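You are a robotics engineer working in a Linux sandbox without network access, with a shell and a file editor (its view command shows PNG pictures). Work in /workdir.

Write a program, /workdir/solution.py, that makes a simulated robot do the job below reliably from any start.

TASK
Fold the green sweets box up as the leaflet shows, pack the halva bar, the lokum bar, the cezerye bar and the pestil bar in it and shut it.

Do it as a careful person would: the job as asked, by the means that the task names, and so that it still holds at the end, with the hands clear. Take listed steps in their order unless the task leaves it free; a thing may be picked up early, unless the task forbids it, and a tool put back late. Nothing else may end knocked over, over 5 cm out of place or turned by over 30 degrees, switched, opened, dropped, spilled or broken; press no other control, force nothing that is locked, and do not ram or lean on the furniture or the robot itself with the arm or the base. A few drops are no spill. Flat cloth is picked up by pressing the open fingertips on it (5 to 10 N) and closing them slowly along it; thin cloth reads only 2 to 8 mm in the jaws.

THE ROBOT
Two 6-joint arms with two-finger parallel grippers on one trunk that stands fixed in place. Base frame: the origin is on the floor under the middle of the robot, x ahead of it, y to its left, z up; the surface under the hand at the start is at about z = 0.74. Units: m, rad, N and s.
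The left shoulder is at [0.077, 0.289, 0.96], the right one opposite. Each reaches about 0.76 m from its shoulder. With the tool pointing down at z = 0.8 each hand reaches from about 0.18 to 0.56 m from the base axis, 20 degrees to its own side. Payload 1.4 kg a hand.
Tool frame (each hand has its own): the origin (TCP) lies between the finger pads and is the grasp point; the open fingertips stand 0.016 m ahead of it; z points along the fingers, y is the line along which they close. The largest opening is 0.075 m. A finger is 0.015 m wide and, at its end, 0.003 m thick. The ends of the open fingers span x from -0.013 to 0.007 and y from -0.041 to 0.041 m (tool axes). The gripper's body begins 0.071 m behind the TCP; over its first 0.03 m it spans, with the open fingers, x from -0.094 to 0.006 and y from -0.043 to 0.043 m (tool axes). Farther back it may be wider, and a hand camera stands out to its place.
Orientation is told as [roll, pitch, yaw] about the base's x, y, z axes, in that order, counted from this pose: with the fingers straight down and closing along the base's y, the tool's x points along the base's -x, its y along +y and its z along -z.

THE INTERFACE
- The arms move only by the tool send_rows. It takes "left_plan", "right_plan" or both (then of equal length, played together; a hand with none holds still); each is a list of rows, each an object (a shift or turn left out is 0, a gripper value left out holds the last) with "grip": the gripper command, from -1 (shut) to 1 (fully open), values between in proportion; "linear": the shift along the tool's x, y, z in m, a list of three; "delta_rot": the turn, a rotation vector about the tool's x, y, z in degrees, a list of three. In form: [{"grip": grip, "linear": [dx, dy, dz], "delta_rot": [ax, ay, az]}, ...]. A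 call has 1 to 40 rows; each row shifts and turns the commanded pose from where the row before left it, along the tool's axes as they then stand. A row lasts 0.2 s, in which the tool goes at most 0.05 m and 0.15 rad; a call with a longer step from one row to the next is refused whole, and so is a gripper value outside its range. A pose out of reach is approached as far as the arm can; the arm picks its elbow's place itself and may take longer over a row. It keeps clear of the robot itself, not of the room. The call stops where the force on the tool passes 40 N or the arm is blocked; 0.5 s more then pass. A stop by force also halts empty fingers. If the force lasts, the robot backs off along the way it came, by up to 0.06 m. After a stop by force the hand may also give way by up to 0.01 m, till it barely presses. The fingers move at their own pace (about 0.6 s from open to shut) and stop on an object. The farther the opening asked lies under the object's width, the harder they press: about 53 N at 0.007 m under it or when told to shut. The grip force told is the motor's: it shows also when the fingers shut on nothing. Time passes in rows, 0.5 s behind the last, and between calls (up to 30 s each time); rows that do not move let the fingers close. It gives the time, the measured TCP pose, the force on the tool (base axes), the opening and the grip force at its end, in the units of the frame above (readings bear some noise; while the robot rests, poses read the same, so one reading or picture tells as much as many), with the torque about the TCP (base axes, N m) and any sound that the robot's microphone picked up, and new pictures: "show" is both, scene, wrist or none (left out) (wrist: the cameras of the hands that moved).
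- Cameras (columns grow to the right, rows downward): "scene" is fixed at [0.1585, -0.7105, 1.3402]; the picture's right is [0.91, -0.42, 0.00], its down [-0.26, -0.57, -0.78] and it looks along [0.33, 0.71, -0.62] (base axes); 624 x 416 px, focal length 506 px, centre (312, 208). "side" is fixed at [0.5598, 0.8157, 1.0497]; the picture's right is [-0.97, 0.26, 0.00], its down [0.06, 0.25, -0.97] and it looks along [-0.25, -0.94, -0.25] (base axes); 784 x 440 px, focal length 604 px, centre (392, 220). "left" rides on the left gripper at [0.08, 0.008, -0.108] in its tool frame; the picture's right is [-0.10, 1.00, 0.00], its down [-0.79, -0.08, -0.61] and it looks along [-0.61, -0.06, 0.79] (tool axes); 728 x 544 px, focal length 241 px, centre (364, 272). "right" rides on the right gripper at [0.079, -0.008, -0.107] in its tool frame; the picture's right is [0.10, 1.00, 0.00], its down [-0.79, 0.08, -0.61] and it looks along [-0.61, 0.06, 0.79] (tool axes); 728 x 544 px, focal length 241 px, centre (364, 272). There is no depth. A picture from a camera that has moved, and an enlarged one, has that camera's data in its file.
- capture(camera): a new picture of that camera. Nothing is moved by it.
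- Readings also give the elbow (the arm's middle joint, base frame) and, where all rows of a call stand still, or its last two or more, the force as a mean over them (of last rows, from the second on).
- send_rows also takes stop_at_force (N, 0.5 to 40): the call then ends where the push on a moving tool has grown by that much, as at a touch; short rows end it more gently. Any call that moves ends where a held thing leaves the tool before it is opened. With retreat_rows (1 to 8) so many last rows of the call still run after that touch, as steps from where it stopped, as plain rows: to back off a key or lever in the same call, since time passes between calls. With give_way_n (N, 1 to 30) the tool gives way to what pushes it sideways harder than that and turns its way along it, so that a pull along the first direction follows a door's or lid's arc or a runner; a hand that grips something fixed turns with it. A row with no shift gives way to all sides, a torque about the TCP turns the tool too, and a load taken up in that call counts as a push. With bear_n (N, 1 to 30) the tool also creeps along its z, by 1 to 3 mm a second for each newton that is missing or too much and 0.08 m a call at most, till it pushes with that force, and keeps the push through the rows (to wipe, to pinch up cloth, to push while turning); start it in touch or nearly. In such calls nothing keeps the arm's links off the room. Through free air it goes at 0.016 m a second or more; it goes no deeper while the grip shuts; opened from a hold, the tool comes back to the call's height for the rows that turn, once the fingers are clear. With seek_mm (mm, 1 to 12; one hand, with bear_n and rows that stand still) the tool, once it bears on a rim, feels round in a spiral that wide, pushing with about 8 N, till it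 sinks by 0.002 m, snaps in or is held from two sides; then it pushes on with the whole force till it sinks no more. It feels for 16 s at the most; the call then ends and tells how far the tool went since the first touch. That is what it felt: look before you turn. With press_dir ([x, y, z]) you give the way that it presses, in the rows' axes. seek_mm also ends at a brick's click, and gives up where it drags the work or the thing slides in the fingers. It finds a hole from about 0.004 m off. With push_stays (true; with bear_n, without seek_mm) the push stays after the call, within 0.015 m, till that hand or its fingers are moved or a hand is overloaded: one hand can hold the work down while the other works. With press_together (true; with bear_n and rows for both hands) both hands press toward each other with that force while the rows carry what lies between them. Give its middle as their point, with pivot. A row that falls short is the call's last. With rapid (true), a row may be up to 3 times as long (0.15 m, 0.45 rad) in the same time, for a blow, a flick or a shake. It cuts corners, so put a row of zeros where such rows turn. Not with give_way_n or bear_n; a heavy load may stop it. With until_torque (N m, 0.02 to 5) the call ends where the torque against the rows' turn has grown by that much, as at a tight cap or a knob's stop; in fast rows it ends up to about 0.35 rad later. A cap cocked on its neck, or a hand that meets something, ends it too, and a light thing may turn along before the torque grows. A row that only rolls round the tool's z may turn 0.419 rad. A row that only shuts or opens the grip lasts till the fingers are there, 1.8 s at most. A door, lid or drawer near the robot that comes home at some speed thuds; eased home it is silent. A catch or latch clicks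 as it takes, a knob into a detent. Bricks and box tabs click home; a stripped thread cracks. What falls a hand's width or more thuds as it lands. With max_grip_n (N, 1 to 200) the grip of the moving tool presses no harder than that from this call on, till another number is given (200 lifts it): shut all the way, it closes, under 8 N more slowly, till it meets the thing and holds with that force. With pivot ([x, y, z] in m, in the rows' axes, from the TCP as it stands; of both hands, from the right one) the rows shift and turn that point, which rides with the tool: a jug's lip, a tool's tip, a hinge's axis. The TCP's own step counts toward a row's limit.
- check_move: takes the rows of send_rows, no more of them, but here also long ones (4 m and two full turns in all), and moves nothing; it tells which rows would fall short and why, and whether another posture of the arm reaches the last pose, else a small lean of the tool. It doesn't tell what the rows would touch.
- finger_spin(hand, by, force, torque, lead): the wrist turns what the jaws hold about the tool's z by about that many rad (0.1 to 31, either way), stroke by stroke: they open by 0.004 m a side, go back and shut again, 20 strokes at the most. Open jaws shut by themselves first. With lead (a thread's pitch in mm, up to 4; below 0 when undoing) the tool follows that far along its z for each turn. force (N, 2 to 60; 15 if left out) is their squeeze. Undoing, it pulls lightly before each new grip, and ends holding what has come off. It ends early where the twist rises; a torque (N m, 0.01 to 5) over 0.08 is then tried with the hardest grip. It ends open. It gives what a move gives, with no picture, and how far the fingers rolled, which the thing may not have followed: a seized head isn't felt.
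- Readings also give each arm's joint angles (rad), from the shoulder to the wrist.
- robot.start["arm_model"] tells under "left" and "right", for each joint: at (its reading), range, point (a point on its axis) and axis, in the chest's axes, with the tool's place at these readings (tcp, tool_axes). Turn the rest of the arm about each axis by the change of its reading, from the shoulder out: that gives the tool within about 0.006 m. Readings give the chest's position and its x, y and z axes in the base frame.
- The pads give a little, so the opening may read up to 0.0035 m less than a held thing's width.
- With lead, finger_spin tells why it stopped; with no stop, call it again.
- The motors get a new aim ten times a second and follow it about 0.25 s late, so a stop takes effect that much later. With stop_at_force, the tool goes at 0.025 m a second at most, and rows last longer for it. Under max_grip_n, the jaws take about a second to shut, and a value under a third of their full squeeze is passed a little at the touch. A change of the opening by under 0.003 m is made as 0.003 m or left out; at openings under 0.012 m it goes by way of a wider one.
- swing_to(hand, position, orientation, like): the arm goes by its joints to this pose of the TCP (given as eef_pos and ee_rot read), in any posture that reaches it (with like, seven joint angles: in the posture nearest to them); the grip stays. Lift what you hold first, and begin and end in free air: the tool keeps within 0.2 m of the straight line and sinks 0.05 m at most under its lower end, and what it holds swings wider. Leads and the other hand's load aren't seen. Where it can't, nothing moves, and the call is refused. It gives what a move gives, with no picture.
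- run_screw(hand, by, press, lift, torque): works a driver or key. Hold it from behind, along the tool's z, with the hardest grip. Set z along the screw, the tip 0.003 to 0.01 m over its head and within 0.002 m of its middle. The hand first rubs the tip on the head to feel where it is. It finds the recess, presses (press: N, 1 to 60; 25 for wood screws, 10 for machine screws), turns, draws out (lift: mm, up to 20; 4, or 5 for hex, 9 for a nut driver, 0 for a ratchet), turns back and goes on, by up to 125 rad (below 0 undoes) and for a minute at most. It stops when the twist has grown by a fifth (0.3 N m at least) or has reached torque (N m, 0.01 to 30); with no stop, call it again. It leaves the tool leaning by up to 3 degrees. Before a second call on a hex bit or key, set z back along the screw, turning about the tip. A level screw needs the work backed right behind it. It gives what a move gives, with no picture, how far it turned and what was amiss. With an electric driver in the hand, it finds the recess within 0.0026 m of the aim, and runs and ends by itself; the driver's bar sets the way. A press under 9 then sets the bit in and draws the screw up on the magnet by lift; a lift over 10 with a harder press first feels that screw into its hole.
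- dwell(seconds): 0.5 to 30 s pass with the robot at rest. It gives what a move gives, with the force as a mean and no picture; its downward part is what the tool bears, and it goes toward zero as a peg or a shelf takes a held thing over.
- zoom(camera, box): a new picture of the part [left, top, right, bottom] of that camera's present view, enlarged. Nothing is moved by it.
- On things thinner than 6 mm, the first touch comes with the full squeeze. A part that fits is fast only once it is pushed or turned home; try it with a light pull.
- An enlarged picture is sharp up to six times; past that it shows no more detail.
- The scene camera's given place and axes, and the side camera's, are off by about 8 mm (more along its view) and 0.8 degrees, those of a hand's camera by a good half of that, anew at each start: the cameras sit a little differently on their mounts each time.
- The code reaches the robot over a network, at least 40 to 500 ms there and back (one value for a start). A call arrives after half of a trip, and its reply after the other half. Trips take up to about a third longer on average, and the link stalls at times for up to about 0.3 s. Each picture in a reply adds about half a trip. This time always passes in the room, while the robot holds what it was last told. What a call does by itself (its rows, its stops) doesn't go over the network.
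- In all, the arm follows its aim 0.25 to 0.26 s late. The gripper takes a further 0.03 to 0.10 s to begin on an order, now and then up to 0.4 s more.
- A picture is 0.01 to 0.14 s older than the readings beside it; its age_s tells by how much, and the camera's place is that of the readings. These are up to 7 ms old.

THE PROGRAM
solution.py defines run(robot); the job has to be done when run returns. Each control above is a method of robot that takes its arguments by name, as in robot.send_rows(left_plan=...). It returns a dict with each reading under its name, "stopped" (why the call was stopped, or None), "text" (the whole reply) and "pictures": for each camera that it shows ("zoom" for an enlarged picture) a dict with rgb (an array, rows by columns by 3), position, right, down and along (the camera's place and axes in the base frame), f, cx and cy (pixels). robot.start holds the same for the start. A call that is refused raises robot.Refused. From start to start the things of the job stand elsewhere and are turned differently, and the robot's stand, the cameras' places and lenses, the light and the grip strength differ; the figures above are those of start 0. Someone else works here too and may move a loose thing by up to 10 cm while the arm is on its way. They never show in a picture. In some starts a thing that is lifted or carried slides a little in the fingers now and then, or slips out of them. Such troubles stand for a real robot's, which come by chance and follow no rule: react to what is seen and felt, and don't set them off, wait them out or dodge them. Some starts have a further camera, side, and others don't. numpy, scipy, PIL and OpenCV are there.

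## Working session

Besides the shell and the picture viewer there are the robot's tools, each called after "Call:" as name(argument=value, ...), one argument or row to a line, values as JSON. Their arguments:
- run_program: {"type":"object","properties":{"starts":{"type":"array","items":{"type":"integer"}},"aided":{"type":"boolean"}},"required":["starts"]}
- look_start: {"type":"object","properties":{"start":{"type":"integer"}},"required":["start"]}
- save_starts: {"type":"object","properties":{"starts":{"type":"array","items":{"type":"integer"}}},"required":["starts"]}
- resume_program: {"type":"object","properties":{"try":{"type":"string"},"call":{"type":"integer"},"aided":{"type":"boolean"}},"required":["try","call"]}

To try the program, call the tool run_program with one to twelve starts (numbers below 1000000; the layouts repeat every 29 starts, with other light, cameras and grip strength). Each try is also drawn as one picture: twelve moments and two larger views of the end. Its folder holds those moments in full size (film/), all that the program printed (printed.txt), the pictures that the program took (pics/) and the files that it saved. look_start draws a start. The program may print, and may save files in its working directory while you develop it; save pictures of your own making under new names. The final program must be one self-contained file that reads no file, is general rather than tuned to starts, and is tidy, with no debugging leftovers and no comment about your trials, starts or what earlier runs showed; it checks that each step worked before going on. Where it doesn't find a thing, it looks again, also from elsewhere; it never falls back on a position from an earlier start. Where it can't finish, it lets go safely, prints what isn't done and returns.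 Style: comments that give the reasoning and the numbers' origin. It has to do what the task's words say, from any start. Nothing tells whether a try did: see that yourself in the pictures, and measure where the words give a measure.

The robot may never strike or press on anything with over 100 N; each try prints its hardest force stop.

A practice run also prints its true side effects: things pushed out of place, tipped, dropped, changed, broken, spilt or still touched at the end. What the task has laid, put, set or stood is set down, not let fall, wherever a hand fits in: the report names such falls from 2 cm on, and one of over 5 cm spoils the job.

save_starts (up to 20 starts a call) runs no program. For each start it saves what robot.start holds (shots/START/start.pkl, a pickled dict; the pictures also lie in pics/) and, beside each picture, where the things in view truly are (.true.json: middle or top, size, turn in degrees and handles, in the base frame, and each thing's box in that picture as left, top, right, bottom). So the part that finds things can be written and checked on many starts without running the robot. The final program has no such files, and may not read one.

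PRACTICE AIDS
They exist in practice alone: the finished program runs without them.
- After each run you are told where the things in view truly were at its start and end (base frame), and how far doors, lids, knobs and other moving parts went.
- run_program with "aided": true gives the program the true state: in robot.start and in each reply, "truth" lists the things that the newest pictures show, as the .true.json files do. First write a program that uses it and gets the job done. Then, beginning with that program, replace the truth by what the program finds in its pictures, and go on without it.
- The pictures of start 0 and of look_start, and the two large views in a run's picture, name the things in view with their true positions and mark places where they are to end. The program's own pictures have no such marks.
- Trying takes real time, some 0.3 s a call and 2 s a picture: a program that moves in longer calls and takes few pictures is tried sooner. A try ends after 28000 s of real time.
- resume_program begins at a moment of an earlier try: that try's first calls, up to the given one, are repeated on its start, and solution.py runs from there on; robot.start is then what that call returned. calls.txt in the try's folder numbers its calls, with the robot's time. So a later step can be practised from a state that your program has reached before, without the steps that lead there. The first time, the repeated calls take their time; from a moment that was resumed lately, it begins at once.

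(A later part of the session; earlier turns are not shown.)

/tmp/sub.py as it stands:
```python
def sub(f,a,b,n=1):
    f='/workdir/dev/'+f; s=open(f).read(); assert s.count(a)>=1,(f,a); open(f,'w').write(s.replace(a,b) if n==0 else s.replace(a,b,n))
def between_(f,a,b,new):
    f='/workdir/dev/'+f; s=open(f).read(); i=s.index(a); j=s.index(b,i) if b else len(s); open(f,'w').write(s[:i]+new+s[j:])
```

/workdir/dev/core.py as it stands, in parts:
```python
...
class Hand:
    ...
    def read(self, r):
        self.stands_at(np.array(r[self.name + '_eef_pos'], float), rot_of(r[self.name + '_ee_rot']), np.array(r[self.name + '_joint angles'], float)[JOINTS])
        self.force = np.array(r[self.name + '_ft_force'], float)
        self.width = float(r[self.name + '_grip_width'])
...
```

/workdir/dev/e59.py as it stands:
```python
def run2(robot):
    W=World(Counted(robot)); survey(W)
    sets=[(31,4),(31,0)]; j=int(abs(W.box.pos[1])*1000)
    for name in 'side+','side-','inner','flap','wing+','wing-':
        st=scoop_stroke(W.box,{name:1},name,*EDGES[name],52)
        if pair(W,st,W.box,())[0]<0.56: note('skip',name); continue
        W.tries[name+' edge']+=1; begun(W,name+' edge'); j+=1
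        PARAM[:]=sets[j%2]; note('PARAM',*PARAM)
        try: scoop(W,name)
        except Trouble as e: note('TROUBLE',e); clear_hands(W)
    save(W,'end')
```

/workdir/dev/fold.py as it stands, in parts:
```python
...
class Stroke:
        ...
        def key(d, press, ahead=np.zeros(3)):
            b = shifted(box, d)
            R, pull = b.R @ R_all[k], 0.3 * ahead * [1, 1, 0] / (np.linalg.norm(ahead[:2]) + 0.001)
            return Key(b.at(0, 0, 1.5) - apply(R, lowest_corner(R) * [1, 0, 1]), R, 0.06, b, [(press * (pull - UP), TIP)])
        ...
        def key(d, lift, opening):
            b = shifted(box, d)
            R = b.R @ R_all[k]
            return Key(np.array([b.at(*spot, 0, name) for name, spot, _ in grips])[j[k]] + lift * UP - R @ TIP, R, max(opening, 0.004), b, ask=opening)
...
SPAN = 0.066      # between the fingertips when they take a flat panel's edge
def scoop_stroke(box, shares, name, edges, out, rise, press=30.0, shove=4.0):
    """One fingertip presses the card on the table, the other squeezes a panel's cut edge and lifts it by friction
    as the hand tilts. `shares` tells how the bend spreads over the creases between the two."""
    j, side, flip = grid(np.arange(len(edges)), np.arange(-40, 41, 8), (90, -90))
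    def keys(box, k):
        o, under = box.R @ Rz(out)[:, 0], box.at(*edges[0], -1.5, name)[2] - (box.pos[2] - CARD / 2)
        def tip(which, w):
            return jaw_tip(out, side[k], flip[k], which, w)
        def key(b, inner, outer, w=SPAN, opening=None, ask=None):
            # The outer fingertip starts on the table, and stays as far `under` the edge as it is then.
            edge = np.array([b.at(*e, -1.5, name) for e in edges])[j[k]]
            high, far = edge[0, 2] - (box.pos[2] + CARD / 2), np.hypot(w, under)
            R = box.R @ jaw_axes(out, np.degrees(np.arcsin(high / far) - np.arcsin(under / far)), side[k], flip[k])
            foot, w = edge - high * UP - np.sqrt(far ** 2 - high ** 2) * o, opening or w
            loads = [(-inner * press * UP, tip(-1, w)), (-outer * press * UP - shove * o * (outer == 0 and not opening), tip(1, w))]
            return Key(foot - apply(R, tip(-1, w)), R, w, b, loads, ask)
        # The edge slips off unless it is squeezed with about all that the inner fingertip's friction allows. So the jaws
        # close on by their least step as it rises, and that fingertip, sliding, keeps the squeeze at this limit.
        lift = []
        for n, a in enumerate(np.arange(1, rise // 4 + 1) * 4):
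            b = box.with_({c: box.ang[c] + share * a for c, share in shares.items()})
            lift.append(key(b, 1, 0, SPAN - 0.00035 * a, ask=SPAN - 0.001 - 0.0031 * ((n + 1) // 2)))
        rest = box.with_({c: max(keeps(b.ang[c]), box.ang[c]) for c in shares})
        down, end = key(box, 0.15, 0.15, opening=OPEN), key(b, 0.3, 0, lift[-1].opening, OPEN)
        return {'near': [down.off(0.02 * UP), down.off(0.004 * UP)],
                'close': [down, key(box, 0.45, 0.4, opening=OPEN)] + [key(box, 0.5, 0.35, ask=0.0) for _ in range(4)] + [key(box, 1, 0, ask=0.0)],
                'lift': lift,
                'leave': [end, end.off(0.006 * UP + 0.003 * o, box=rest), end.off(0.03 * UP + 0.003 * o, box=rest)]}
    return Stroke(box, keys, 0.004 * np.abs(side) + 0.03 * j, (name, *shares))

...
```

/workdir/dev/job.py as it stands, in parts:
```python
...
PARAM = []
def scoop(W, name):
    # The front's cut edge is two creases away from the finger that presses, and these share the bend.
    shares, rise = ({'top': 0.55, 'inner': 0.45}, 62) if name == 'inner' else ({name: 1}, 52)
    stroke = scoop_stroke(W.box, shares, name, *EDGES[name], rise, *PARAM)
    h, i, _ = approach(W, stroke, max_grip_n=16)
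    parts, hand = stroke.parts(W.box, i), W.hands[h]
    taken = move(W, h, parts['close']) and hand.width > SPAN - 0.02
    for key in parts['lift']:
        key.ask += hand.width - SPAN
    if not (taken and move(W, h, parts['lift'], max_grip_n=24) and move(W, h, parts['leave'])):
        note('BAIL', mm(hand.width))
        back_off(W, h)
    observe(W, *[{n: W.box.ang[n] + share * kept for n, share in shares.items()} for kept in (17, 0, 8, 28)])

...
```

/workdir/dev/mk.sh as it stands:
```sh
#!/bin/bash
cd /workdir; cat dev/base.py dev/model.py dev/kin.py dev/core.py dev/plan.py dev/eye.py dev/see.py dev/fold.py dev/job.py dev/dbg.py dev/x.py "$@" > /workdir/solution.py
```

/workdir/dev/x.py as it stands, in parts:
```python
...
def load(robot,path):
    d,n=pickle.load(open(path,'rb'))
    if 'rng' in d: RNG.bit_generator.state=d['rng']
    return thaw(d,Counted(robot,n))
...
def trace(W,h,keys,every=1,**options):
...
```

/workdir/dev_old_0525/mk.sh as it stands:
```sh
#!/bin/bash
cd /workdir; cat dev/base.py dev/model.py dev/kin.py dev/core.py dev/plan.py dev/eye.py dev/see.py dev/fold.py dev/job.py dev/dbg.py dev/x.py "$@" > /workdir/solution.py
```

Call:
run_program(
  starts=[31,36,38,43,46,48,52],
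  aided=true,
)

```text
start 31: the program ran to its end; ended at 198 s after 139 calls; force stops 2, the hardest at 52 N; side effects: none; picture: runs/095_start31/film.png
truly, at the start (base frame, m): green sweets box middle [0.333, -0.114, 0.741], turned -28.0 degrees; halva bar middle [0.206, 0.254, 0.749], turned 67.0 degrees; green sweets box inside top [0.333, -0.112, 0.743], turned -28.0 degrees; lokum bar middle [0.515, 0.259, 0.749], turned 33.0 degrees; cezerye bar middle [0.504, -0.294, 0.749], turned -96.0 degrees; pestil bar middle [0.396, -0.453, 0.749], turned -65.0 degrees; green sweets box inner wall middle [0.267, -0.238, 0.741], turned to 0.0 degrees (shut 90.0, open 0.0); green sweets box wall top middle [0.279, -0.215, 0.741], turned to -0.0 degrees (shut 90.0, open 0.0); green sweets box left back ear middle [0.269, 0.02, 0.741], turned to 0.0 degrees (shut 90.0, open 0.0); green sweets box front wall middle [0.291, -0.193, 0.741], turned to -0.0 degrees (shut 90.0, open 0.0); green sweets box left lid wing middle [0.319, 0.093, 0.741], turned to 0.0 degrees (shut 90.0, open 0.0); green sweets box right front ear middle [0.395, -0.251, 0.741], turned to -0.0 degrees (shut 90.0, open 0.0); green sweets box left side middle [0.228, -0.058, 0.741], turned to 0.0 degrees (shut 90.0, open 0.0); green sweets box back wall middle [0.375, -0.035, 0.741], turned to -0.0 degrees (shut 90.0, open 0.0); green sweets box lid middle [0.414, 0.039, 0.741], turned to -0.0 degrees (shut 90.0, open 0.0); green sweets box right side middle [0.438, -0.17, 0.741], turned to 0.0 degrees (shut 90.0, open 0.0)
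truly, at the end (base frame, m): green sweets box middle [0.336, -0.108, 0.742], turned -28.0 degrees; halva bar middle [0.206, 0.254, 0.749], turned 67.0 degrees; green sweets box inside top [0.337, -0.107, 0.743], turned -28.0 degrees; lokum bar middle [0.515, 0.259, 0.749], turned 33.0 degrees; cezerye bar middle [0.504, -0.294, 0.749], turned -96.0 degrees; pestil bar middle [0.396, -0.453, 0.749], turned -65.0 degrees; green sweets box left lid wing middle [0.326, 0.098, 0.748], turned to 23.6 degrees (shut 90.0, open 0.0); green sweets box left back ear middle [0.276, 0.025, 0.751], turned to 0.2 degrees (shut 90.0, open 0.0); green sweets box lid middle [0.419, 0.044, 0.741], turned to 0.1 degrees (shut 90.0, open 0.0); green sweets box lid flap middle [0.456, 0.113, 0.749], turned to 23.1 degrees (shut 90.0, open 0.0); green sweets box back wall middle [0.379, -0.03, 0.742], turned to -0.1 degrees (shut 90.0, open 0.0); green sweets box left side middle [0.233, -0.053, 0.751], turned to 24.9 degrees (shut 90.0, open 0.0); green sweets box right lid wing middle [0.515, -0.005, 0.747], turned to 20.5 degrees (shut 90.0, open 0.0); green sweets box right back ear middle [0.482, -0.086, 0.75], turned to 0.0 degrees (shut 90.0, open 0.0); green sweets box left front ear middle [0.19, -0.133, 0.751], turned to 0.0 degrees (shut 90.0, open 0.0); green sweets box right side middle [0.44, -0.164, 0.75], turned to 21.7 degrees (shut 90.0, open 0.0)
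truly, parts that move: green sweets box inner wall turns from 90 (shut) to 0 (open) degrees: 0 at the start, 0 to 0 on the way, -0 at the end; green sweets box wall top turns from 90 (shut) to 0 (open) degrees: -0 at the start, -0 to -0 on the way, -0 at the end; green sweets box left back ear turns from 90 (shut) to 0 (open) degrees: 0 at the start, 0 to 0.2 on the way, 0.2 at the end; green sweets box front wall turns from 90 (shut) to 0 (open) degrees: -0 at the start, -0 to 0.4 on the way, 0.3 at the end; green sweets box left lid wing turns from 90 (shut) to 0 (open) degrees: 0 at the start, 0 to 53.8 on the way, 23.6 at the end; green sweets box right front ear turns from 90 (shut) to 0 (open) degrees: -0 at the start, -0 to 0.1 on the way, 0 at the end; green sweets box left side turns from 90 (shut) to 0 (open) degrees: 0 at the start, 0 to 24.9 on the way, 24.9 at the end; green sweets box back wall turns from 90 (shut) to 0 (open) degrees: -0 at the start, -0.1 to 0.2 on the way, -0.1 at the end

start 36: the program ran to its end; ended at 126 s after 80 calls; force stops 1, the hardest at 41 N; side effects: none; picture: runs/095_start36/film.png
truly, at the start (base frame, m): green sweets box middle [0.394, -0.186, 0.741], turned 9.0 degrees; halva bar middle [0.297, 0.228, 0.749], turned 61.0 degrees; green sweets box inside top [0.394, -0.184, 0.743], turned 9.0 degrees; lokum bar middle [0.627, 0.201, 0.749], turned -118.0 degrees; cezerye bar middle [0.319, -0.429, 0.749], turned -13.0 degrees; pestil bar middle [0.487, -0.405, 0.749], turned -77.0 degrees; green sweets box left lid wing middle [0.259, -0.029, 0.741], turned to 0.0 degrees (shut 90.0, open 0.0); green sweets box left side middle [0.276, -0.205, 0.741], turned to 0.0 degrees (shut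 90.0, open 0.0); green sweets box left front ear middle [0.291, -0.295, 0.741], turned to -0.0 degrees (shut 90.0, open 0.0); green sweets box lid flap middle [0.354, 0.064, 0.741], turned to 0.0 degrees (shut 90.0, open 0.0); green sweets box lid middle [0.367, -0.015, 0.741], turned to -0.0 degrees (shut 90.0, open 0.0); green sweets box front wall middle [0.408, -0.274, 0.741], turned to -0.0 degrees (shut 90.0, open 0.0); green sweets box left back ear middle [0.263, -0.117, 0.741], turned to 0.0 degrees (shut 90.0, open 0.0); green sweets box wall top middle [0.412, -0.299, 0.741], turned to -0.0 degrees (shut 90.0, open 0.0); green sweets box inner wall middle [0.416, -0.324, 0.741], turned to 0.0 degrees (shut 90.0, open 0.0); green sweets box back wall middle [0.38, -0.098, 0.741], turned to -0.0 degrees (shut 90.0, open 0.0)
truly, at the end (base frame, m): green sweets box middle [0.379, -0.054, 0.742], turned 19.0 degrees; halva bar middle [0.291, 0.241, 0.749], turned 48.0 degrees; green sweets box inside top [0.379, -0.052, 0.743], turned 19.0 degrees; lokum bar middle [0.627, 0.201, 0.749], turned -118.0 degrees; cezerye bar middle [0.319, -0.429, 0.749], turned -13.0 degrees; pestil bar middle [0.487, -0.405, 0.749], turned -77.0 degrees; green sweets box right lid wing middle [0.423, 0.148, 0.746], turned to 14.8 degrees (shut 90.0, open 0.0); green sweets box right back ear middle [0.462, 0.069, 0.743], turned to 0.0 degrees (shut 90.0, open 0.0); green sweets box lid middle [0.322, 0.11, 0.741], turned to 0.0 degrees (shut 90.0, open 0.0); green sweets box lid flap middle [0.296, 0.185, 0.742], turned to 0.1 degrees (shut 90.0, open 0.0); green sweets box back wall middle [0.35, 0.031, 0.742], turned to -0.0 degrees (shut 90.0, open 0.0); green sweets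 box right side middle [0.492, -0.014, 0.743], turned to 2.8 degrees (shut 90.0, open 0.0); green sweets box left front ear middle [0.298, -0.179, 0.749], turned to 0.1 degrees (shut 90.0, open 0.0); green sweets box left lid wing middle [0.219, 0.077, 0.742], turned to 0.0 degrees (shut 90.0, open 0.0); green sweets box left back ear middle [0.239, -0.009, 0.749], turned to 0.0 degrees (shut 90.0, open 0.0); green sweets box inner wall middle [0.425, -0.184, 0.752], turned to 24.5 degrees (shut 90.0, open 0.0)
truly, parts that move: green sweets box left lid wing turns from 90 (shut) to 0 (open) degrees: 0 at the start, 0 to 0 on the way, 0 at the end; green sweets box left side turns from 90 (shut) to 0 (open) degrees: 0 at the start, 0 to 46.3 on the way, 18.4 at the end; green sweets box left front ear turns from 90 (shut) to 0 (open) degrees: -0 at the start, -0 to 0.2 on the way, 0.1 at the end; green sweets box lid flap turns from 90 (shut) to 0 (open) degrees: 0 at the start, 0 to 0.1 on the way, 0.1 at the end; green sweets box lid turns from 90 (shut) to 0 (open) degrees: -0 at the start, -0.1 to -0 on the way, 0 at the end; green sweets box front wall turns from 90 (shut) to 0 (open) degrees: -0 at the start, -0.1 to 0.1 on the way, -0 at the end; green sweets box left back ear turns from 90 (shut) to 0 (open) degrees: 0 at the start, 0 to 0.1 on the way, 0 at the end; green sweets box wall top turns from 90 (shut) to 0 (open) degrees: -0 at the start, -0 to 8.3 on the way, 2.5 at the end

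start 38: the program ran to its end; ended at 143 s after 100 calls; force stops 0; side effects: none; picture: runs/095_start38/film.png
truly, at the start (base frame, m): green sweets box middle [0.361, -0.109, 0.741], turned -140.0 degrees; halva bar middle [0.289, 0.234, 0.749], turned -108.0 degrees; green sweets box inside top [0.362, -0.11, 0.743], turned -140.0 degrees; lokum bar middle [0.635, 0.156, 0.749], turned -15.0 degrees; cezerye bar middle [0.299, -0.319, 0.749], turned -2.0 degrees; pestil bar middle [0.474, -0.473, 0.749], turned 10.0 degrees; green sweets box right back ear middle [0.327, -0.253, 0.741], turned to 0.0 degrees (shut 90.0, open 0.0); green sweets box right lid wing middle [0.391, -0.313, 0.741], turned to 0.0 degrees (shut 90.0, open 0.0); green sweets box right side middle [0.27, -0.185, 0.741], turned to 0.0 degrees (shut 90.0, open 0.0); green sweets box back wall middle [0.419, -0.177, 0.741], turned to -0.0 degrees (shut 90.0, open 0.0); green sweets box inner wall middle [0.271, -0.001, 0.741], turned to 0.0 degrees (shut 90.0, open 0.0); green sweets box wall top middle [0.287, -0.021, 0.741], turned to -0.0 degrees (shut 90.0, open 0.0); green sweets box lid middle [0.473, -0.241, 0.741], turned to -0.0 degrees (shut 90.0, open 0.0); green sweets box front wall middle [0.304, -0.04, 0.741], turned to -0.0 degrees (shut 90.0, open 0.0); green sweets box left front ear middle [0.393, 0.038, 0.741], turned to -0.0 degrees (shut 90.0, open 0.0); green sweets box right front ear middle [0.211, -0.115, 0.741], turned to -0.0 degrees (shut 90.0, open 0.0)
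truly, at the end (base frame, m): green sweets box middle [0.306, -0.114, 0.742], turned -134.0 degrees; halva bar middle [0.289, 0.234, 0.749], turned -108.0 degrees; green sweets box inside top [0.307, -0.115, 0.743], turned -134.0 degrees; lokum bar middle [0.635, 0.156, 0.749], turned -15.0 degrees; cezerye bar middle [0.278, -0.328, 0.749], turned -5.0 degrees; pestil bar middle [0.474, -0.473, 0.749], turned 10.0 degrees; green sweets box left lid wing middle [0.508, -0.159, 0.745], turned to 10.4 degrees (shut 90.0, open 0.0); green sweets box left back ear middle [0.453, -0.091, 0.742], turned to 0.0 degrees (shut 90.0, open 0.0); green sweets box lid middle [0.43, -0.235, 0.741], turned to 0.0 degrees (shut 90.0, open 0.0); green sweets box lid flap middle [0.486, -0.29, 0.745], turned to 12.4 degrees (shut 90.0, open 0.0); green sweets box back wall middle [0.37, -0.176, 0.742], turned to -0.0 degrees (shut 90.0, open 0.0); green sweets box left side middle [0.389, -0.029, 0.742], turned to 0.0 degrees (shut 90.0, open 0.0); leaflet middle [0.731, -0.108, 0.873], turned -92.0 degrees; green sweets box right lid wing middle [0.356, -0.314, 0.747], turned to 20.3 degrees (shut 90.0, open 0.0); green sweets box right back ear middle [0.286, -0.261, 0.745], turned to 0.0 degrees (shut 90.0, open 0.0); green sweets box left front ear middle [0.324, 0.035, 0.742], turned to 0.0 degrees (shut 90.0, open 0.0)
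truly, parts that move: green sweets box right back ear turns from 90 (shut) to 0 (open) degrees: 0 at the start, 0 to 0 on the way, 0 at the end; green sweets box right lid wing turns from 90 (shut) to 0 (open) degrees: 0 at the start, 0 to 20.3 on the way, 20.3 at the end; green sweets box right side turns from 90 (shut) to 0 (open) degrees: 0 at the start, 0 to 7.8 on the way, 7.8 at the end; green sweets box back wall turns from 90 (shut) to 0 (open) degrees: -0 at the start, -0.1 to -0 on the way, -0 at the end; green sweets box inner wall turns from 90 (shut) to 0 (open) degrees: 0 at the start, 0 to 0 on the way, -0 at the end; green sweets box wall top turns from 90 (shut) to 0 (open) degrees: -0 at the start, -0 to -0 on the way, -0 at the end; green sweets box lid turns from 90 (shut) to 0 (open) degrees: -0 at the start, -0.1 to 0.1 on the way, 0 at the end; green sweets box front wall turns from 90 (shut) to 0 (open) degrees: -0 at the start, -0 to 0.1 on the way, 0.1 at the end

start 43: the program ran to its end; ended at 166 s after 117 calls; force stops 0; side effects: none; picture: runs/095_start43/film.png
truly, at the start (base frame, m): green sweets box middle [0.413, -0.053, 0.741], turned -14.0 degrees; halva bar middle [0.384, 0.423, 0.749], turned -171.0 degrees; green sweets box inside top [0.414, -0.052, 0.743], turned -14.0 degrees; lokum bar middle [0.324, 0.331, 0.749], turned 84.0 degrees; cezerye bar middle [0.503, -0.273, 0.749], turned 87.0 degrees; pestil bar middle [0.329, -0.303, 0.749], turned 100.0 degrees; green sweets box wall top middle [0.385, -0.165, 0.741], turned to -0.0 degrees (shut 90.0, open 0.0); green sweets box front wall middle [0.392, -0.14, 0.741], turned to -0.0 degrees (shut 90.0, open 0.0); green sweets box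 inner wall middle [0.379, -0.19, 0.741], turned to 0.0 degrees (shut 90.0, open 0.0); green sweets box left front ear middle [0.276, -0.113, 0.741], turned to -0.0 degrees (shut 90.0, open 0.0); green sweets box left lid wing middle [0.351, 0.144, 0.741], turned to 0.0 degrees (shut 90.0, open 0.0); green sweets box left back ear middle [0.32, 0.062, 0.741], turned to 0.0 degrees (shut 90.0, open 0.0); green sweets box right front ear middle [0.506, -0.171, 0.741], turned to -0.0 degrees (shut 90.0, open 0.0); green sweets box left side middle [0.298, -0.024, 0.741], turned to 0.0 degrees (shut 90.0, open 0.0); green sweets box right side middle [0.529, -0.082, 0.741], turned to 0.0 degrees (shut 90.0, open 0.0); green sweets box lid middle [0.456, 0.115, 0.741], turned to -0.0 degrees (shut 90.0, open 0.0)
truly, at the end (base frame, m): green sweets box middle [0.404, -0.015, 0.742], turned -13.0 degrees; halva bar middle [0.384, 0.423, 0.749], turned -171.0 degrees; green sweets box inside top [0.405, -0.013, 0.743], turned -13.0 degrees; lokum bar middle [0.324, 0.331, 0.749], turned 84.0 degrees; cezerye bar middle [0.503, -0.273, 0.749], turned 87.0 degrees; pestil bar middle [0.329, -0.303, 0.749], turned 100.0 degrees; green sweets box left lid wing middle [0.339, 0.181, 0.742], turned to 1.0 degrees (shut 90.0, open 0.0); green sweets box left back ear middle [0.309, 0.099, 0.744], turned to 0.0 degrees (shut 90.0, open 0.0); green sweets box lid middle [0.444, 0.153, 0.741], turned to 0.0 degrees (shut 90.0, open 0.0); green sweets box back wall middle [0.425, 0.072, 0.742], turned to -0.0 degrees (shut 90.0, open 0.0); green sweets box lid flap middle [0.462, 0.23, 0.748], turned to 21.0 degrees (shut 90.0, open 0.0); green sweets box left side middle [0.288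, 0.012, 0.744], turned to 6.3 degrees (shut 90.0, open 0.0); green sweets box right lid wing middle [0.551, 0.131, 0.742], turned to 0.1 degrees (shut 90.0, open 0.0); green sweets box right back ear middle [0.54, 0.044, 0.743], turned to 0.0 degrees (shut 90.0, open 0.0); green sweets box left front ear middle [0.267, -0.077, 0.744], turned to 0.1 degrees (shut 90.0, open 0.0); green sweets box front wall middle [0.384, -0.102, 0.742], turned to -0.0 degrees (shut 90.0, open 0.0)
truly, parts that move: green sweets box wall top turns from 90 (shut) to 0 (open) degrees: -0 at the start, -0 to 0.8 on the way, 0.4 at the end; green sweets box front wall turns from 90 (shut) to 0 (open) degrees: -0 at the start, -0.1 to 0.5 on the way, -0 at the end; green sweets box inner wall turns from 90 (shut) to 0 (open) degrees: 0 at the start, -0.1 to 0.1 on the way, -0.1 at the end; green sweets box left front ear turns from 90 (shut) to 0 (open) degrees: -0 at the start, -0 to 0.1 on the way, 0.1 at the end; green sweets box left lid wing turns from 90 (shut) to 0 (open) degrees: 0 at the start, 0 to 1.2 on the way, 1 at the end; green sweets box left back ear turns from 90 (shut) to 0 (open) degrees: 0 at the start, 0 to 0 on the way, 0 at the end; green sweets box right front ear turns from 90 (shut) to 0 (open) degrees: -0 at the start, -0 to -0 on the way, 0 at the end; green sweets box left side turns from 90 (shut) to 0 (open) degrees: 0 at the start, 0 to 6.3 on the way, 6.3 at the end

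start 46: the program ran to its end; ended at 124 s after 70 calls; force stops 1, the hardest at 40 N; side effects: none; picture: runs/095_start46/film.png
truly, at the start (base frame, m): green sweets box middle [0.371, 0.039, 0.741], turned 6.0 degrees; halva bar middle [0.431, 0.532, 0.749], turned -130.0 degrees; green sweets box inside top [0.371, 0.041, 0.743], turned 6.0 degrees; lokum bar middle [0.4, 0.405, 0.749], turned 119.0 degrees; cezerye bar middle [0.315, -0.347, 0.749], turned 55.0 degrees; pestil bar middle [0.201, -0.226, 0.749], turned 33.0 degrees; green sweets box left lid wing middle [0.245, 0.203, 0.741], turned to 0.0 degrees (shut 90.0, open 0.0); green sweets box left back ear middle [0.244, 0.115, 0.741], turned to 0.0 degrees (shut 90.0, open 0.0); green sweets box lid middle [0.353, 0.211, 0.741], turned to -0.0 degrees (shut 90.0, open 0.0); green sweets box back wall middle [0.362, 0.128, 0.741], turned to -0.0 degrees (shut 90.0, open 0.0); green sweets box lid flap middle [0.345, 0.29, 0.741], turned to 0.0 degrees (shut 90.0, open 0.0); green sweets box left side middle [0.253, 0.027, 0.741], turned to 0.0 degrees (shut 90.0, open 0.0); green sweets box right lid wing middle [0.461, 0.225, 0.741], turned to 0.0 degrees (shut 90.0, open 0.0); green sweets box right back ear middle [0.48, 0.139, 0.741], turned to 0.0 degrees (shut 90.0, open 0.0); green sweets box left front ear middle [0.263, -0.065, 0.741], turned to -0.0 degrees (shut 90.0, open 0.0); green sweets box right side middle [0.49, 0.051, 0.741], turned to 0.0 degrees (shut 90.0, open 0.0)
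truly, at the end (base frame, m): green sweets box middle [0.361, 0.078, 0.742], turned 6.0 degrees; halva bar middle [0.431, 0.532, 0.749], turned -130.0 degrees; green sweets box inside top [0.361, 0.08, 0.743], turned 6.0 degrees; lokum bar middle [0.4, 0.405, 0.749], turned 119.0 degrees; cezerye bar middle [0.315, -0.347, 0.749], turned 55.0 degrees; pestil bar middle [0.201, -0.226, 0.749], turned 33.0 degrees; green sweets box right lid wing middle [0.452, 0.264, 0.744], turned to 7.3 degrees (shut 90.0, open 0.0); green sweets box right back ear middle [0.47, 0.178, 0.746], turned to 1.2 degrees (shut 90.0, open 0.0); green sweets box lid middle [0.344, 0.251, 0.741], turned to 0.0 degrees (shut 90.0, open 0.0); green sweets box lid flap middle [0.336, 0.33, 0.742], turned to 0.1 degrees (shut 90.0, open 0.0); green sweets box back wall middle [0.352, 0.167, 0.742], turned to -0.0 degrees (shut 90.0, open 0.0); green sweets box right side middle [0.48, 0.09, 0.745], turned to 9.8 degrees (shut 90.0, open 0.0); green sweets box left lid wing middle [0.235, 0.242, 0.742], turned to 0.0 degrees (shut 90.0, open 0.0); green sweets box left back ear middle [0.234, 0.154, 0.742], turned to 1.2 degrees (shut 90.0, open 0.0); green sweets box right front ear middle [0.489, -0.001, 0.745], turned to -0.2 degrees (shut 90.0, open 0.0); green sweets box left side middle [0.243, 0.066, 0.742], turned to 0.0 degrees (shut 90.0, open 0.0)
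truly, parts that move: green sweets box left lid wing turns from 90 (shut) to 0 (open) degrees: 0 at the start, 0 to 0 on the way, 0 at the end; green sweets box left back ear turns from 90 (shut) to 0 (open) degrees: 0 at the start, 0 to 1.2 on the way, 1.2 at the end; green sweets box lid turns from 90 (shut) to 0 (open) degrees: -0 at the start, -0 to 0.1 on the way, 0 at the end; green sweets box back wall turns from 90 (shut) to 0 (open) degrees: -0 at the start, -0.1 to 2.1 on the way, -0 at the end; green sweets box lid flap turns from 90 (shut) to 0 (open) degrees: 0 at the start, 0 to 0.1 on the way, 0.1 at the end; green sweets box left side turns from 90 (shut) to 0 (open) degrees: 0 at the start, 0 to 0 on the way, 0 at the end; green sweets box right lid wing turns from 90 (shut) to 0 (open) degrees: 0 at the start, 0 to 7.3 on the way, 7.3 at the end; green sweets box right back ear turns from 90 (shut) to 0 (open) degrees: 0 at the start, 0 to 1.3 on the way, 1.2 at the end

start 48: the program ran to its end; ended at 183 s after 107 calls; force stops 0; side effects: none; picture: runs/095_start48/film.png
truly, at the start (base frame, m): green sweets box middle [0.434, -0.166, 0.741], turned 13.0 degrees; halva bar middle [0.344, 0.216, 0.749], turned -124.0 degrees; green sweets box inside top [0.434, -0.165, 0.743], turned 13.0 degrees; lokum bar middle [0.306, 0.319, 0.749], turned -19.0 degrees; cezerye bar middle [0.463, -0.431, 0.749], turned 146.0 degrees; pestil bar middle [0.662, -0.386, 0.749], turned 99.0 degrees; green sweets box left side middle [0.318, -0.193, 0.741], turned to 0.0 degrees (shut 90.0, open 0.0); green sweets box left lid wing middle [0.289, -0.019, 0.741], turned to 0.0 degrees (shut 90.0, open 0.0); green sweets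 box left front ear middle [0.339, -0.283, 0.741], turned to -0.0 degrees (shut 90.0, open 0.0); green sweets box left back ear middle [0.298, -0.107, 0.741], turned to 0.0 degrees (shut 90.0, open 0.0); green sweets box lid flap middle [0.377, 0.08, 0.741], turned to 0.0 degrees (shut 90.0, open 0.0); green sweets box lid middle [0.395, 0.002, 0.741], turned to -0.0 degrees (shut 90.0, open 0.0); green sweets box front wall middle [0.454, -0.253, 0.741], turned to -0.0 degrees (shut 90.0, open 0.0); green sweets box wall top middle [0.46, -0.279, 0.741], turned to -0.0 degrees (shut 90.0, open 0.0); green sweets box back wall middle [0.414, -0.079, 0.741], turned to -0.0 degrees (shut 90.0, open 0.0); green sweets box inner wall middle [0.466, -0.303, 0.741], turned to 0.0 degrees (shut 90.0, open 0.0)
truly, at the end (base frame, m): green sweets box middle [0.428, -0.17, 0.742], turned 14.0 degrees; halva bar middle [0.344, 0.216, 0.749], turned -124.0 degrees; green sweets box inside top [0.428, -0.168, 0.743], turned 14.0 degrees; lokum bar middle [0.306, 0.319, 0.749], turned -19.0 degrees; cezerye bar middle [0.463, -0.431, 0.749], turned 146.0 degrees; pestil bar middle [0.662, -0.386, 0.749], turned 99.0 degrees; green sweets box left lid wing middle [0.283, -0.024, 0.748], turned to 22.4 degrees (shut 90.0, open 0.0); green sweets box left back ear middle [0.292, -0.112, 0.742], turned to 0.0 degrees (shut 90.0, open 0.0); green sweets box lid middle [0.388, -0.002, 0.741], turned to 0.0 degrees (shut 90.0, open 0.0); green sweets box lid flap middle [0.369, 0.076, 0.744], turned to 8.2 degrees (shut 90.0, open 0.0); green sweets box back wall middle [0.407, -0.083, 0.742], turned to -0.0 degrees (shut 90.0, open 0.0); green sweets box left side middle [0.312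, -0.198, 0.742], turned to 1.1 degrees (shut 90.0, open 0.0); green sweets box left front ear middle [0.334, -0.287, 0.742], turned to 0.0 degrees (shut 90.0, open 0.0); green sweets box right lid wing middle [0.493, 0.026, 0.744], turned to 9.4 degrees (shut 90.0, open 0.0); green sweets box right back ear middle [0.523, -0.056, 0.744], turned to 0.0 degrees (shut 90.0, open 0.0); green sweets box front wall middle [0.449, -0.257, 0.742], turned to -0.0 degrees (shut 90.0, open 0.0)
truly, parts that move: green sweets box left side turns from 90 (shut) to 0 (open) degrees: 0 at the start, 0 to 1.4 on the way, 1.1 at the end; green sweets box left lid wing turns from 90 (shut) to 0 (open) degrees: 0 at the start, 0 to 52.1 on the way, 22.4 at the end; green sweets box left front ear turns from 90 (shut) to 0 (open) degrees: -0 at the start, -0 to -0 on the way, 0 at the end; green sweets box left back ear turns from 90 (shut) to 0 (open) degrees: 0 at the start, 0 to 0 on the way, 0 at the end; green sweets box lid flap turns from 90 (shut) to 0 (open) degrees: 0 at the start, 0 to 8.2 on the way, 8.2 at the end; green sweets box lid turns from 90 (shut) to 0 (open) degrees: -0 at the start, -0 to -0 on the way, 0 at the end; green sweets box front wall turns from 90 (shut) to 0 (open) degrees: -0 at the start, -0.1 to 0.1 on the way, -0 at the end; green sweets box wall top turns from 90 (shut) to 0 (open) degrees: -0 at the start, -0 to 0.8 on the way, 0.6 at the end

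start 52: the program ran to its end; ended at 196 s after 108 calls; force stops 1, the hardest at 42 N; side effects: none; picture: runs/095_start52/film.png
truly, at the start (base frame, m): green sweets box middle [0.358, 0.125, 0.741], turned -167.0 degrees; halva bar middle [0.373, 0.374, 0.749], turned 5.0 degrees; green sweets box inside top [0.358, 0.123, 0.743], turned -167.0 degrees; lokum bar middle [0.224, 0.419, 0.749], turned 78.0 degrees; cezerye bar middle [0.353, -0.224, 0.749], turned 30.0 degrees; pestil bar middle [0.193, -0.212, 0.749], turned 116.0 degrees; green sweets box inner wall middle [0.325, 0.261, 0.741], turned to 0.0 degrees (shut 90.0, open 0.0); green sweets box wall top middle [0.331, 0.237, 0.741], turned to -0.0 degrees (shut 90.0, open 0.0); green sweets box front wall middle [0.337, 0.212, 0.741], turned to -0.0 degrees (shut 90.0, open 0.0); green sweets box right lid wing middle [0.293, -0.072, 0.741], turned to 0.0 degrees (shut 90.0, open 0.0); green sweets box right back ear middle [0.263, 0.011, 0.741], turned to 0.0 degrees (shut 90.0, open 0.0); green sweets box left front ear middle [0.452, 0.242, 0.741], turned to -0.0 degrees (shut 90.0, open 0.0); green sweets box lid middle [0.398, -0.044, 0.741], turned to -0.0 degrees (shut 90.0, open 0.0); green sweets box right front ear middle [0.221, 0.186, 0.741], turned to -0.0 degrees (shut 90.0, open 0.0); green sweets box back wall middle [0.379, 0.038, 0.741], turned to -0.0 degrees (shut 90.0, open 0.0); green sweets box right side middle [0.242, 0.097, 0.741], turned to 0.0 degrees (shut 90.0, open 0.0)
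truly, at the end (base frame, m): green sweets box middle [0.342, 0.12, 0.742], turned -167.0 degrees; halva bar middle [0.373, 0.374, 0.749], turned 5.0 degrees; green sweets box inside top [0.342, 0.118, 0.743], turned -167.0 degrees; lokum bar middle [0.224, 0.419, 0.749], turned 78.0 degrees; cezerye bar middle [0.353, -0.224, 0.749], turned 30.0 degrees; green sweets box left lid wing middle [0.487, -0.027, 0.745], turned to 12.4 degrees (shut 90.0, open 0.0); green sweets box lid middle [0.381, -0.049, 0.741], turned to 0.0 degrees (shut 90.0, open 0.0); green sweets box lid flap middle [0.398, -0.125, 0.748], turned to 22.5 degrees (shut 90.0, open 0.0); green sweets box left back ear middle [0.477, 0.06, 0.748], turned to 0.0 degrees (shut 90.0, open 0.0); green sweets box back wall middle [0.362, 0.033, 0.742], turned to 0.0 degrees (shut 90.0, open 0.0); green sweets box right lid wing middle [0.277, -0.076, 0.748], turned to 23.6 degrees (shut 90.0, open 0.0); green sweets box inner wall middle [0.311, 0.256, 0.746], turned to 10.3 degrees (shut 90.0, open 0.0); green sweets box left side middle [0.457, 0.146, 0.748], turned to 17.0 degrees (shut 90.0, open 0.0); green sweets box wall top middle [0.316, 0.232, 0.742], turned to 1.7 degrees (shut 90.0, open 0.0); leaflet middle [0.661, -0.062, 0.873], turned -94.0 degrees; green sweets box front wall middle [0.322, 0.207, 0.742], turned to -0.0 degrees (shut 90.0, open 0.0)
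truly, parts that move: green sweets box inner wall turns from 90 (shut) to 0 (open) degrees: 0 at the start, 0 to 10.3 on the way, 10.3 at the end; green sweets box wall top turns from 90 (shut) to 0 (open) degrees: -0 at the start, -0 to 1.7 on the way, 1.7 at the end; green sweets box front wall turns from 90 (shut) to 0 (open) degrees: -0 at the start, -0.1 to 0.3 on the way, -0 at the end; green sweets box right lid wing turns from 90 (shut) to 0 (open) degrees: 0 at the start, 0 to 54 on the way, 23.6 at the end; green sweets box right back ear turns from 90 (shut) to 0 (open) degrees: 0 at the start, 0 to 0 on the way, 0 at the end; green sweets box left front ear turns from 90 (shut) to 0 (open) degrees: -0 at the start, -0 to -0 on the way, 0 at the end; green sweets box lid turns from 90 (shut) to 0 (open) degrees: -0 at the start, -0 to -0 on the way, 0 at the end; green sweets box right front ear turns from 90 (shut) to 0 (open) degrees: -0 at the start, -0 to -0 on the way, 0 at the end
```

```bash
cd /workdir; cat > dev/sc3.py <<'E'
import sys,pickle,numpy as np,re,glob
rows=[]
OUT={'side+':(1,0,0),'wing+':(1,0,0),'side-':(-1,0,0),'wing-':(-1,0,0),'flap':(0,1,0),'inner':(0,-1,0)}
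for d in sorted(glob.glob('/workdir/runs/'+sys.argv[1])):
    f=open(d+'/trace.pkl','rb'); R=[]
    while True:
        try: R.append(pickle.load(f))
        except EOFError: break
    log=open(d+'/log.txt').read()
    st=[(m[0],int(m[1]),m[2]) for m in re.findall(r'STEP (.*) call (\d+).*\n(?:PARAM (.*))?',log)]
    for (nm,a,par),(_,b,_) in zip(st,st[1:]):
        if 'edge' not in nm: continue
        name=nm.split()[0]; S=[r for r in R if a<r['n']<=b]
        A=lambda q: (q['true'][2].get(name,np.nan)+(q['true'][2].get('top',np.nan) if name=='inner' else 0)) if q['true'] else np.nan
        J=[(j,h) for j,r in enumerate(S) for h,H in r['hands'].items() if H['push'][2]<-20]
        if not J: continue
        h=J[0][1]; r=S[J[0][0]]; p,Q=r['hands'][h]['pose']; o=r['box'][1]@np.array(OUT[name]); lean=np.degrees(np.arcsin(Q[2,0]))
        rad=np.degrees(np.arccos(abs(o[:2]@(p[:2]-[0.06,0.3 if h=='left' else -0.3]))/np.linalg.norm(p[:2]-[0.06,0.3 if h=='left' else -0.3])))
        end=([A(q) for q in S if not np.isnan(A(q))] or [np.nan])[-1]
        rows.append((par,np.nan_to_num(end),d[-4:].split('t')[-1],nm,h[0],f'lean {lean:.0f} rad {rad:.0f}',' | '.join(f"a{A(S[j]):.0f} w{S[j]['hands'][h]['width']*1000:.0f} g{S[j]['hands'][h]['grip']:.0f} F{np.linalg.norm(S[j]['hands'][h]['force']):.0f}" for j,_ in J)))
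for r in sorted(rows): print(r[0],f'kept {r[1]:.0f}',*r[2:])
E
python3 dev/sc3.py '095*'; grep -h -E "STOP|Error" runs/095*/log.txt | cut -c1-80 | sort | uniq -c
```

```text
31 0 kept 0 46 inner edge #1 l lean -15 rad 35 a1 w63 g16 F29 | a0 w43 g0 F7
31 0 kept 0 48 inner edge #1 r lean -1 rad 79 a1 w64 g15 F26 | a0 w43 g0 F33
31 0 kept 0 43 inner edge #1 l lean -31 rad 50 a1 w60 g14 F29 | a0 w37 g0 F6
31 0 kept 1 43 wing- edge #1 r lean -40 rad 74 a1 w58 g0 F4
31 0 kept 3 36 side+ edge #1 r lean -1 rad 7 a0 w61 g15 F28 | a3 w43 g0 F4
31 0 kept 3 43 side+ edge #1 r lean -24 rad 40 a0 w59 g14 F28 | a3 w41 g0 F7
31 0 kept 6 48 side+ edge #1 r lean 15 rad 10 a1 w63 g12 F28 | a6 w44 g0 F5
31 0 kept 7 46 wing+ edge #1 l lean -8 rad 10 a1 w61 g17 F25 | a7 w40 g0 F27
31 0 kept 8 38 side+ edge #1 l lean -22 rad 75 a0 w61 g13 F30 | a8 w42 g0 F32
31 0 kept 9 48 wing+ edge #1 l lean -16 rad 46 a1 w63 g14 F27 | a9 w41 g0 F26
31 0 kept 12 52 inner edge #1 l lean -6 rad 67 a1 w63 g13 F28 | a12 w40 g0 F4
31 0 kept 15 36 wing+ edge #1 l lean -1 rad 41 a0 w64 g15 F29 | a15 w43 g0 F26
31 0 kept 19 52 side+ edge #1 l lean 8 rad 60 a0 w60 g9 F31 | a19 w40 g0 F3
31 0 kept 20 38 wing+ edge #1 r lean -13 rad 49 a0 w63 g15 F33 | a20 w44 g0 F33
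31 0 kept 23 31 flap edge #1 l lean -6 rad 89 a0 w64 g12 F30 | a52 w47 g10 F30
31 0 kept 24 31 wing- edge #1 r lean -14 rad 84 a0 w62 g14 F30 | a54 w45 g9 F29
31 0 kept 24 52 wing+ edge #1 l lean -13 rad 73 a0 w65 g12 F31 | a54 w46 g7 F31
31 0 kept 25 31 side- edge #1 r lean 1 rad 83 a0 w66 g12 F31 | a25 w46 g0 F4
31 0 kept 27 36 inner edge #1 r lean -0 rad 79 a0 w65 g11 F28 | a64 w42 g2 F34
31 4 kept 0 38 side- edge #1 r lean -0 rad 6 a1 w61 g14 F29 | a0 w41 g0 F3
31 4 kept 1 48 side- edge #1 l lean -39 rad 76 a1 w61 g4 F5
31 4 kept 6 43 side- edge #1 r lean -11 rad 64 a2 w54 g15 F36 | a4 w36 g0 F33
31 4 kept 8 48 flap edge #1 r lean -15 rad 52 a2 w60 g16 F26 | a8 w38 g0 F25
31 4 kept 10 46 side+ edge #1 l lean -16 rad 39 a0 w61 g13 F28 | a10 w51 g0 F3
31 4 kept 10 38 wing- edge #1 r lean -15 rad 29 a1 w58 g13 F26 | a10 w36 g0 F24
31 4 kept 12 38 flap edge #1 r lean 1 rad 47 a1 w63 g14 F29 | a12 w44 g0 F29
31 4 kept 12 52 wing- edge #1 r lean -0 rad 19 a1 w59 g16 F28 | a12 w39 g0 F6
31 4 kept 17 52 side- edge #1 l lean -1 rad 34 a0 w62 g16 F29 | a17 w42 g0 F6
31 4 kept 18 36 side- edge #1 l lean -36 rad 74 a0 w60 g15 F33 | a46 w41 g8 F33
31 4 kept 20 31 wing+ edge #1 r lean -23 rad 61 a0 w61 g14 F27 | a49 w44 g10 F26
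31 4 kept 21 43 flap edge #1 l lean -0 rad 88 a0 w64 g14 F28 | a51 w46 g5 F33
31 4 kept 22 31 side+ edge #1 r lean -0 rad 48 a0 w62 g15 F30 | a50 w44 g8 F35
31 4 kept 22 48 wing- edge #1 l lean -6 rad 69 a0 w63 g14 F34 | a52 w44 g10 F34
31 4 kept 22 52 flap edge #1 r lean -6 rad 74 a0 w64 g13 F28 | a50 w45 g8 F31
      1 STOP stopped in row 14 (left hand): the arm was blocked (hand on something  [[-1
      1 STOP stopped in row 15 (left hand): the force on the tool passed its limit  [[-2
      1 STOP stopped in row 15 (right hand): the arm was blocked (hand on something [[0.
      1 STOP stopped in row 16 (left hand): the held thing left the tool; the comma [[1.
      2 STOP stopped in row 16 (right hand): the arm was blocked (hand on something [[-0
      1 STOP stopped in row 16 (right hand): the arm was blocked (hand on something [[0.
      1 STOP stopped in row 17 (left hand): the held thing left the tool; the comma [[-1
      1 STOP stopped in row 17 (right hand): the arm was blocked (hand on something [[-0
      2 STOP stopped in row 17 (right hand): the force on the tool passed its limit [[0.
      1 STOP stopped in row 19 (left hand): the arm was blocked (hand on something  [[-3
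      1 STOP stopped in row 20 (left hand): the arm was blocked (hand on something  [[-1
      1 STOP stopped in row 20 (left hand): the force on the tool passed its limit  [[1.
      1 STOP stopped in row 3 (right hand): the force on the tool passed its limit  [[0.
```

```bash
cd /workdir; grep -E "STEP|PARAM|STOP|BAIL|now|SLIDE|TROUBLE" runs/095_start36/log.txt | cut -c1-190 | head -30;  grep -E "STEP|PARAM|STOP|BAIL|now|SLIDE|TROUBLE" runs/095_start38/log.txt | cut -c1-190 | head -30; grep -h -i "blocked" runs/095_start36/calls.txt | head -3 | cut -c1-400
```

```text
STEP side+ edge #1 call 12 t 15 real 27 cpu 8
PARAM 31 0
STOP stopped in row 17 (right hand): the force on the tool passed its limit [[0.8, 0.7, 0.6], [-1.6, -0.4, 3.1]]
BAIL 42.8
  now [400.0, -188.0] 9 side+ 3
STEP side- edge #1 call 27 t 40 real 50 cpu 9
PARAM 31 4
  now [398.0, -181.0] 9 side+ 3 side- 18
STEP inner edge #1 call 41 t 66 real 75 cpu 10
PARAM 31 0
  now [398.0, -182.0] 8 top 11 inner 16 side+ 3 side- 18
STEP flap edge #1 call 59 t 94 real 99 cpu 11
PARAM 31 4
TROUBLE the box has moved
STEP wing+ edge #1 call 66 t 107 real 111 cpu 13
PARAM 31 0
  now [385.0, -50.0] 19 top 9 inner 17 side+ 3 wing+ 15 side- 18
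STEP end call 80 t 125 real 130 cpu 14
STEP side+ edge #1 call 12 t 12 real 27 cpu 8
PARAM 31 0
  now [368.0, -113.0] -140 side+ 7
STEP side- edge #1 call 27 t 39 real 52 cpu 9
PARAM 31 4
STOP stopped in row 16 (right hand): the arm was blocked (hand on something [[0.3, -0.9, 0.0], [-0.6, 0.3, 2.9]]
BAIL 40.7
  now [356.0, -118.0] -139 side+ 7
STEP inner edge #1 call 45 t 66 real 77 cpu 10
PARAM 31 0
TROUBLE the box has moved
STEP flap edge #1 call 53 t 82 real 91 cpu 12
PARAM 31 4
  now [319.0, -110.0] -134 flap 12 side+ 8
STEP wing+ edge #1 call 69 t 102 real 112 cpu 13
PARAM 31 0
  now [317.0, -112.0] -134 flap 12 side+ 8 wing+ 19
STEP wing- edge #1 call 84 t 123 real 132 cpu 15
PARAM 31 4
  now [307.0, -118.0] -135 flap 12 side+ 8 wing+ 20 wing- 11
STEP end call 100 t 143 real 153 cpu 16
```

```bash
cd /workdir; cat > /tmp/p.py <<'E'
exec(open('/tmp/sub.py').read())
sub('fold.py',"rise, press=30.0, shove=4.0):","rise, press=30.0, shove=4.0, mode=0):")
sub('fold.py',"""            lift.append(key(b, 1, 0, SPAN - 0.00035 * a, ask=SPAN - 0.001 - 0.0031 * ((n + 1) // 2)))
""","""            if mode: lift += [key(b, 1, 0, SPAN - 0.00035 * a, ask=SPAN - 0.0045 - 0.0031 * (n // 2))] * 2
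            else: lift += [key(b, 1, 0, SPAN - 2.2e-6 * a * a, ask=0.0)] * 3
""")
sub('job.py',"key.ask += hand.width - SPAN","key.ask += (hand.width - SPAN) * (key.ask > 0)")
sub('job.py',"parts['lift'], max_grip_n=24)","parts['lift'], max_grip_n=24 if PARAM[2] else 16)")
sub('e59.py',"sets=[(31,4),(31,0)]","sets=[(27,4,0),(28,4,1)]")
E
python3 /tmp/p.py; dev/mk.sh dev/e59.py
```

```text
(no output)
```

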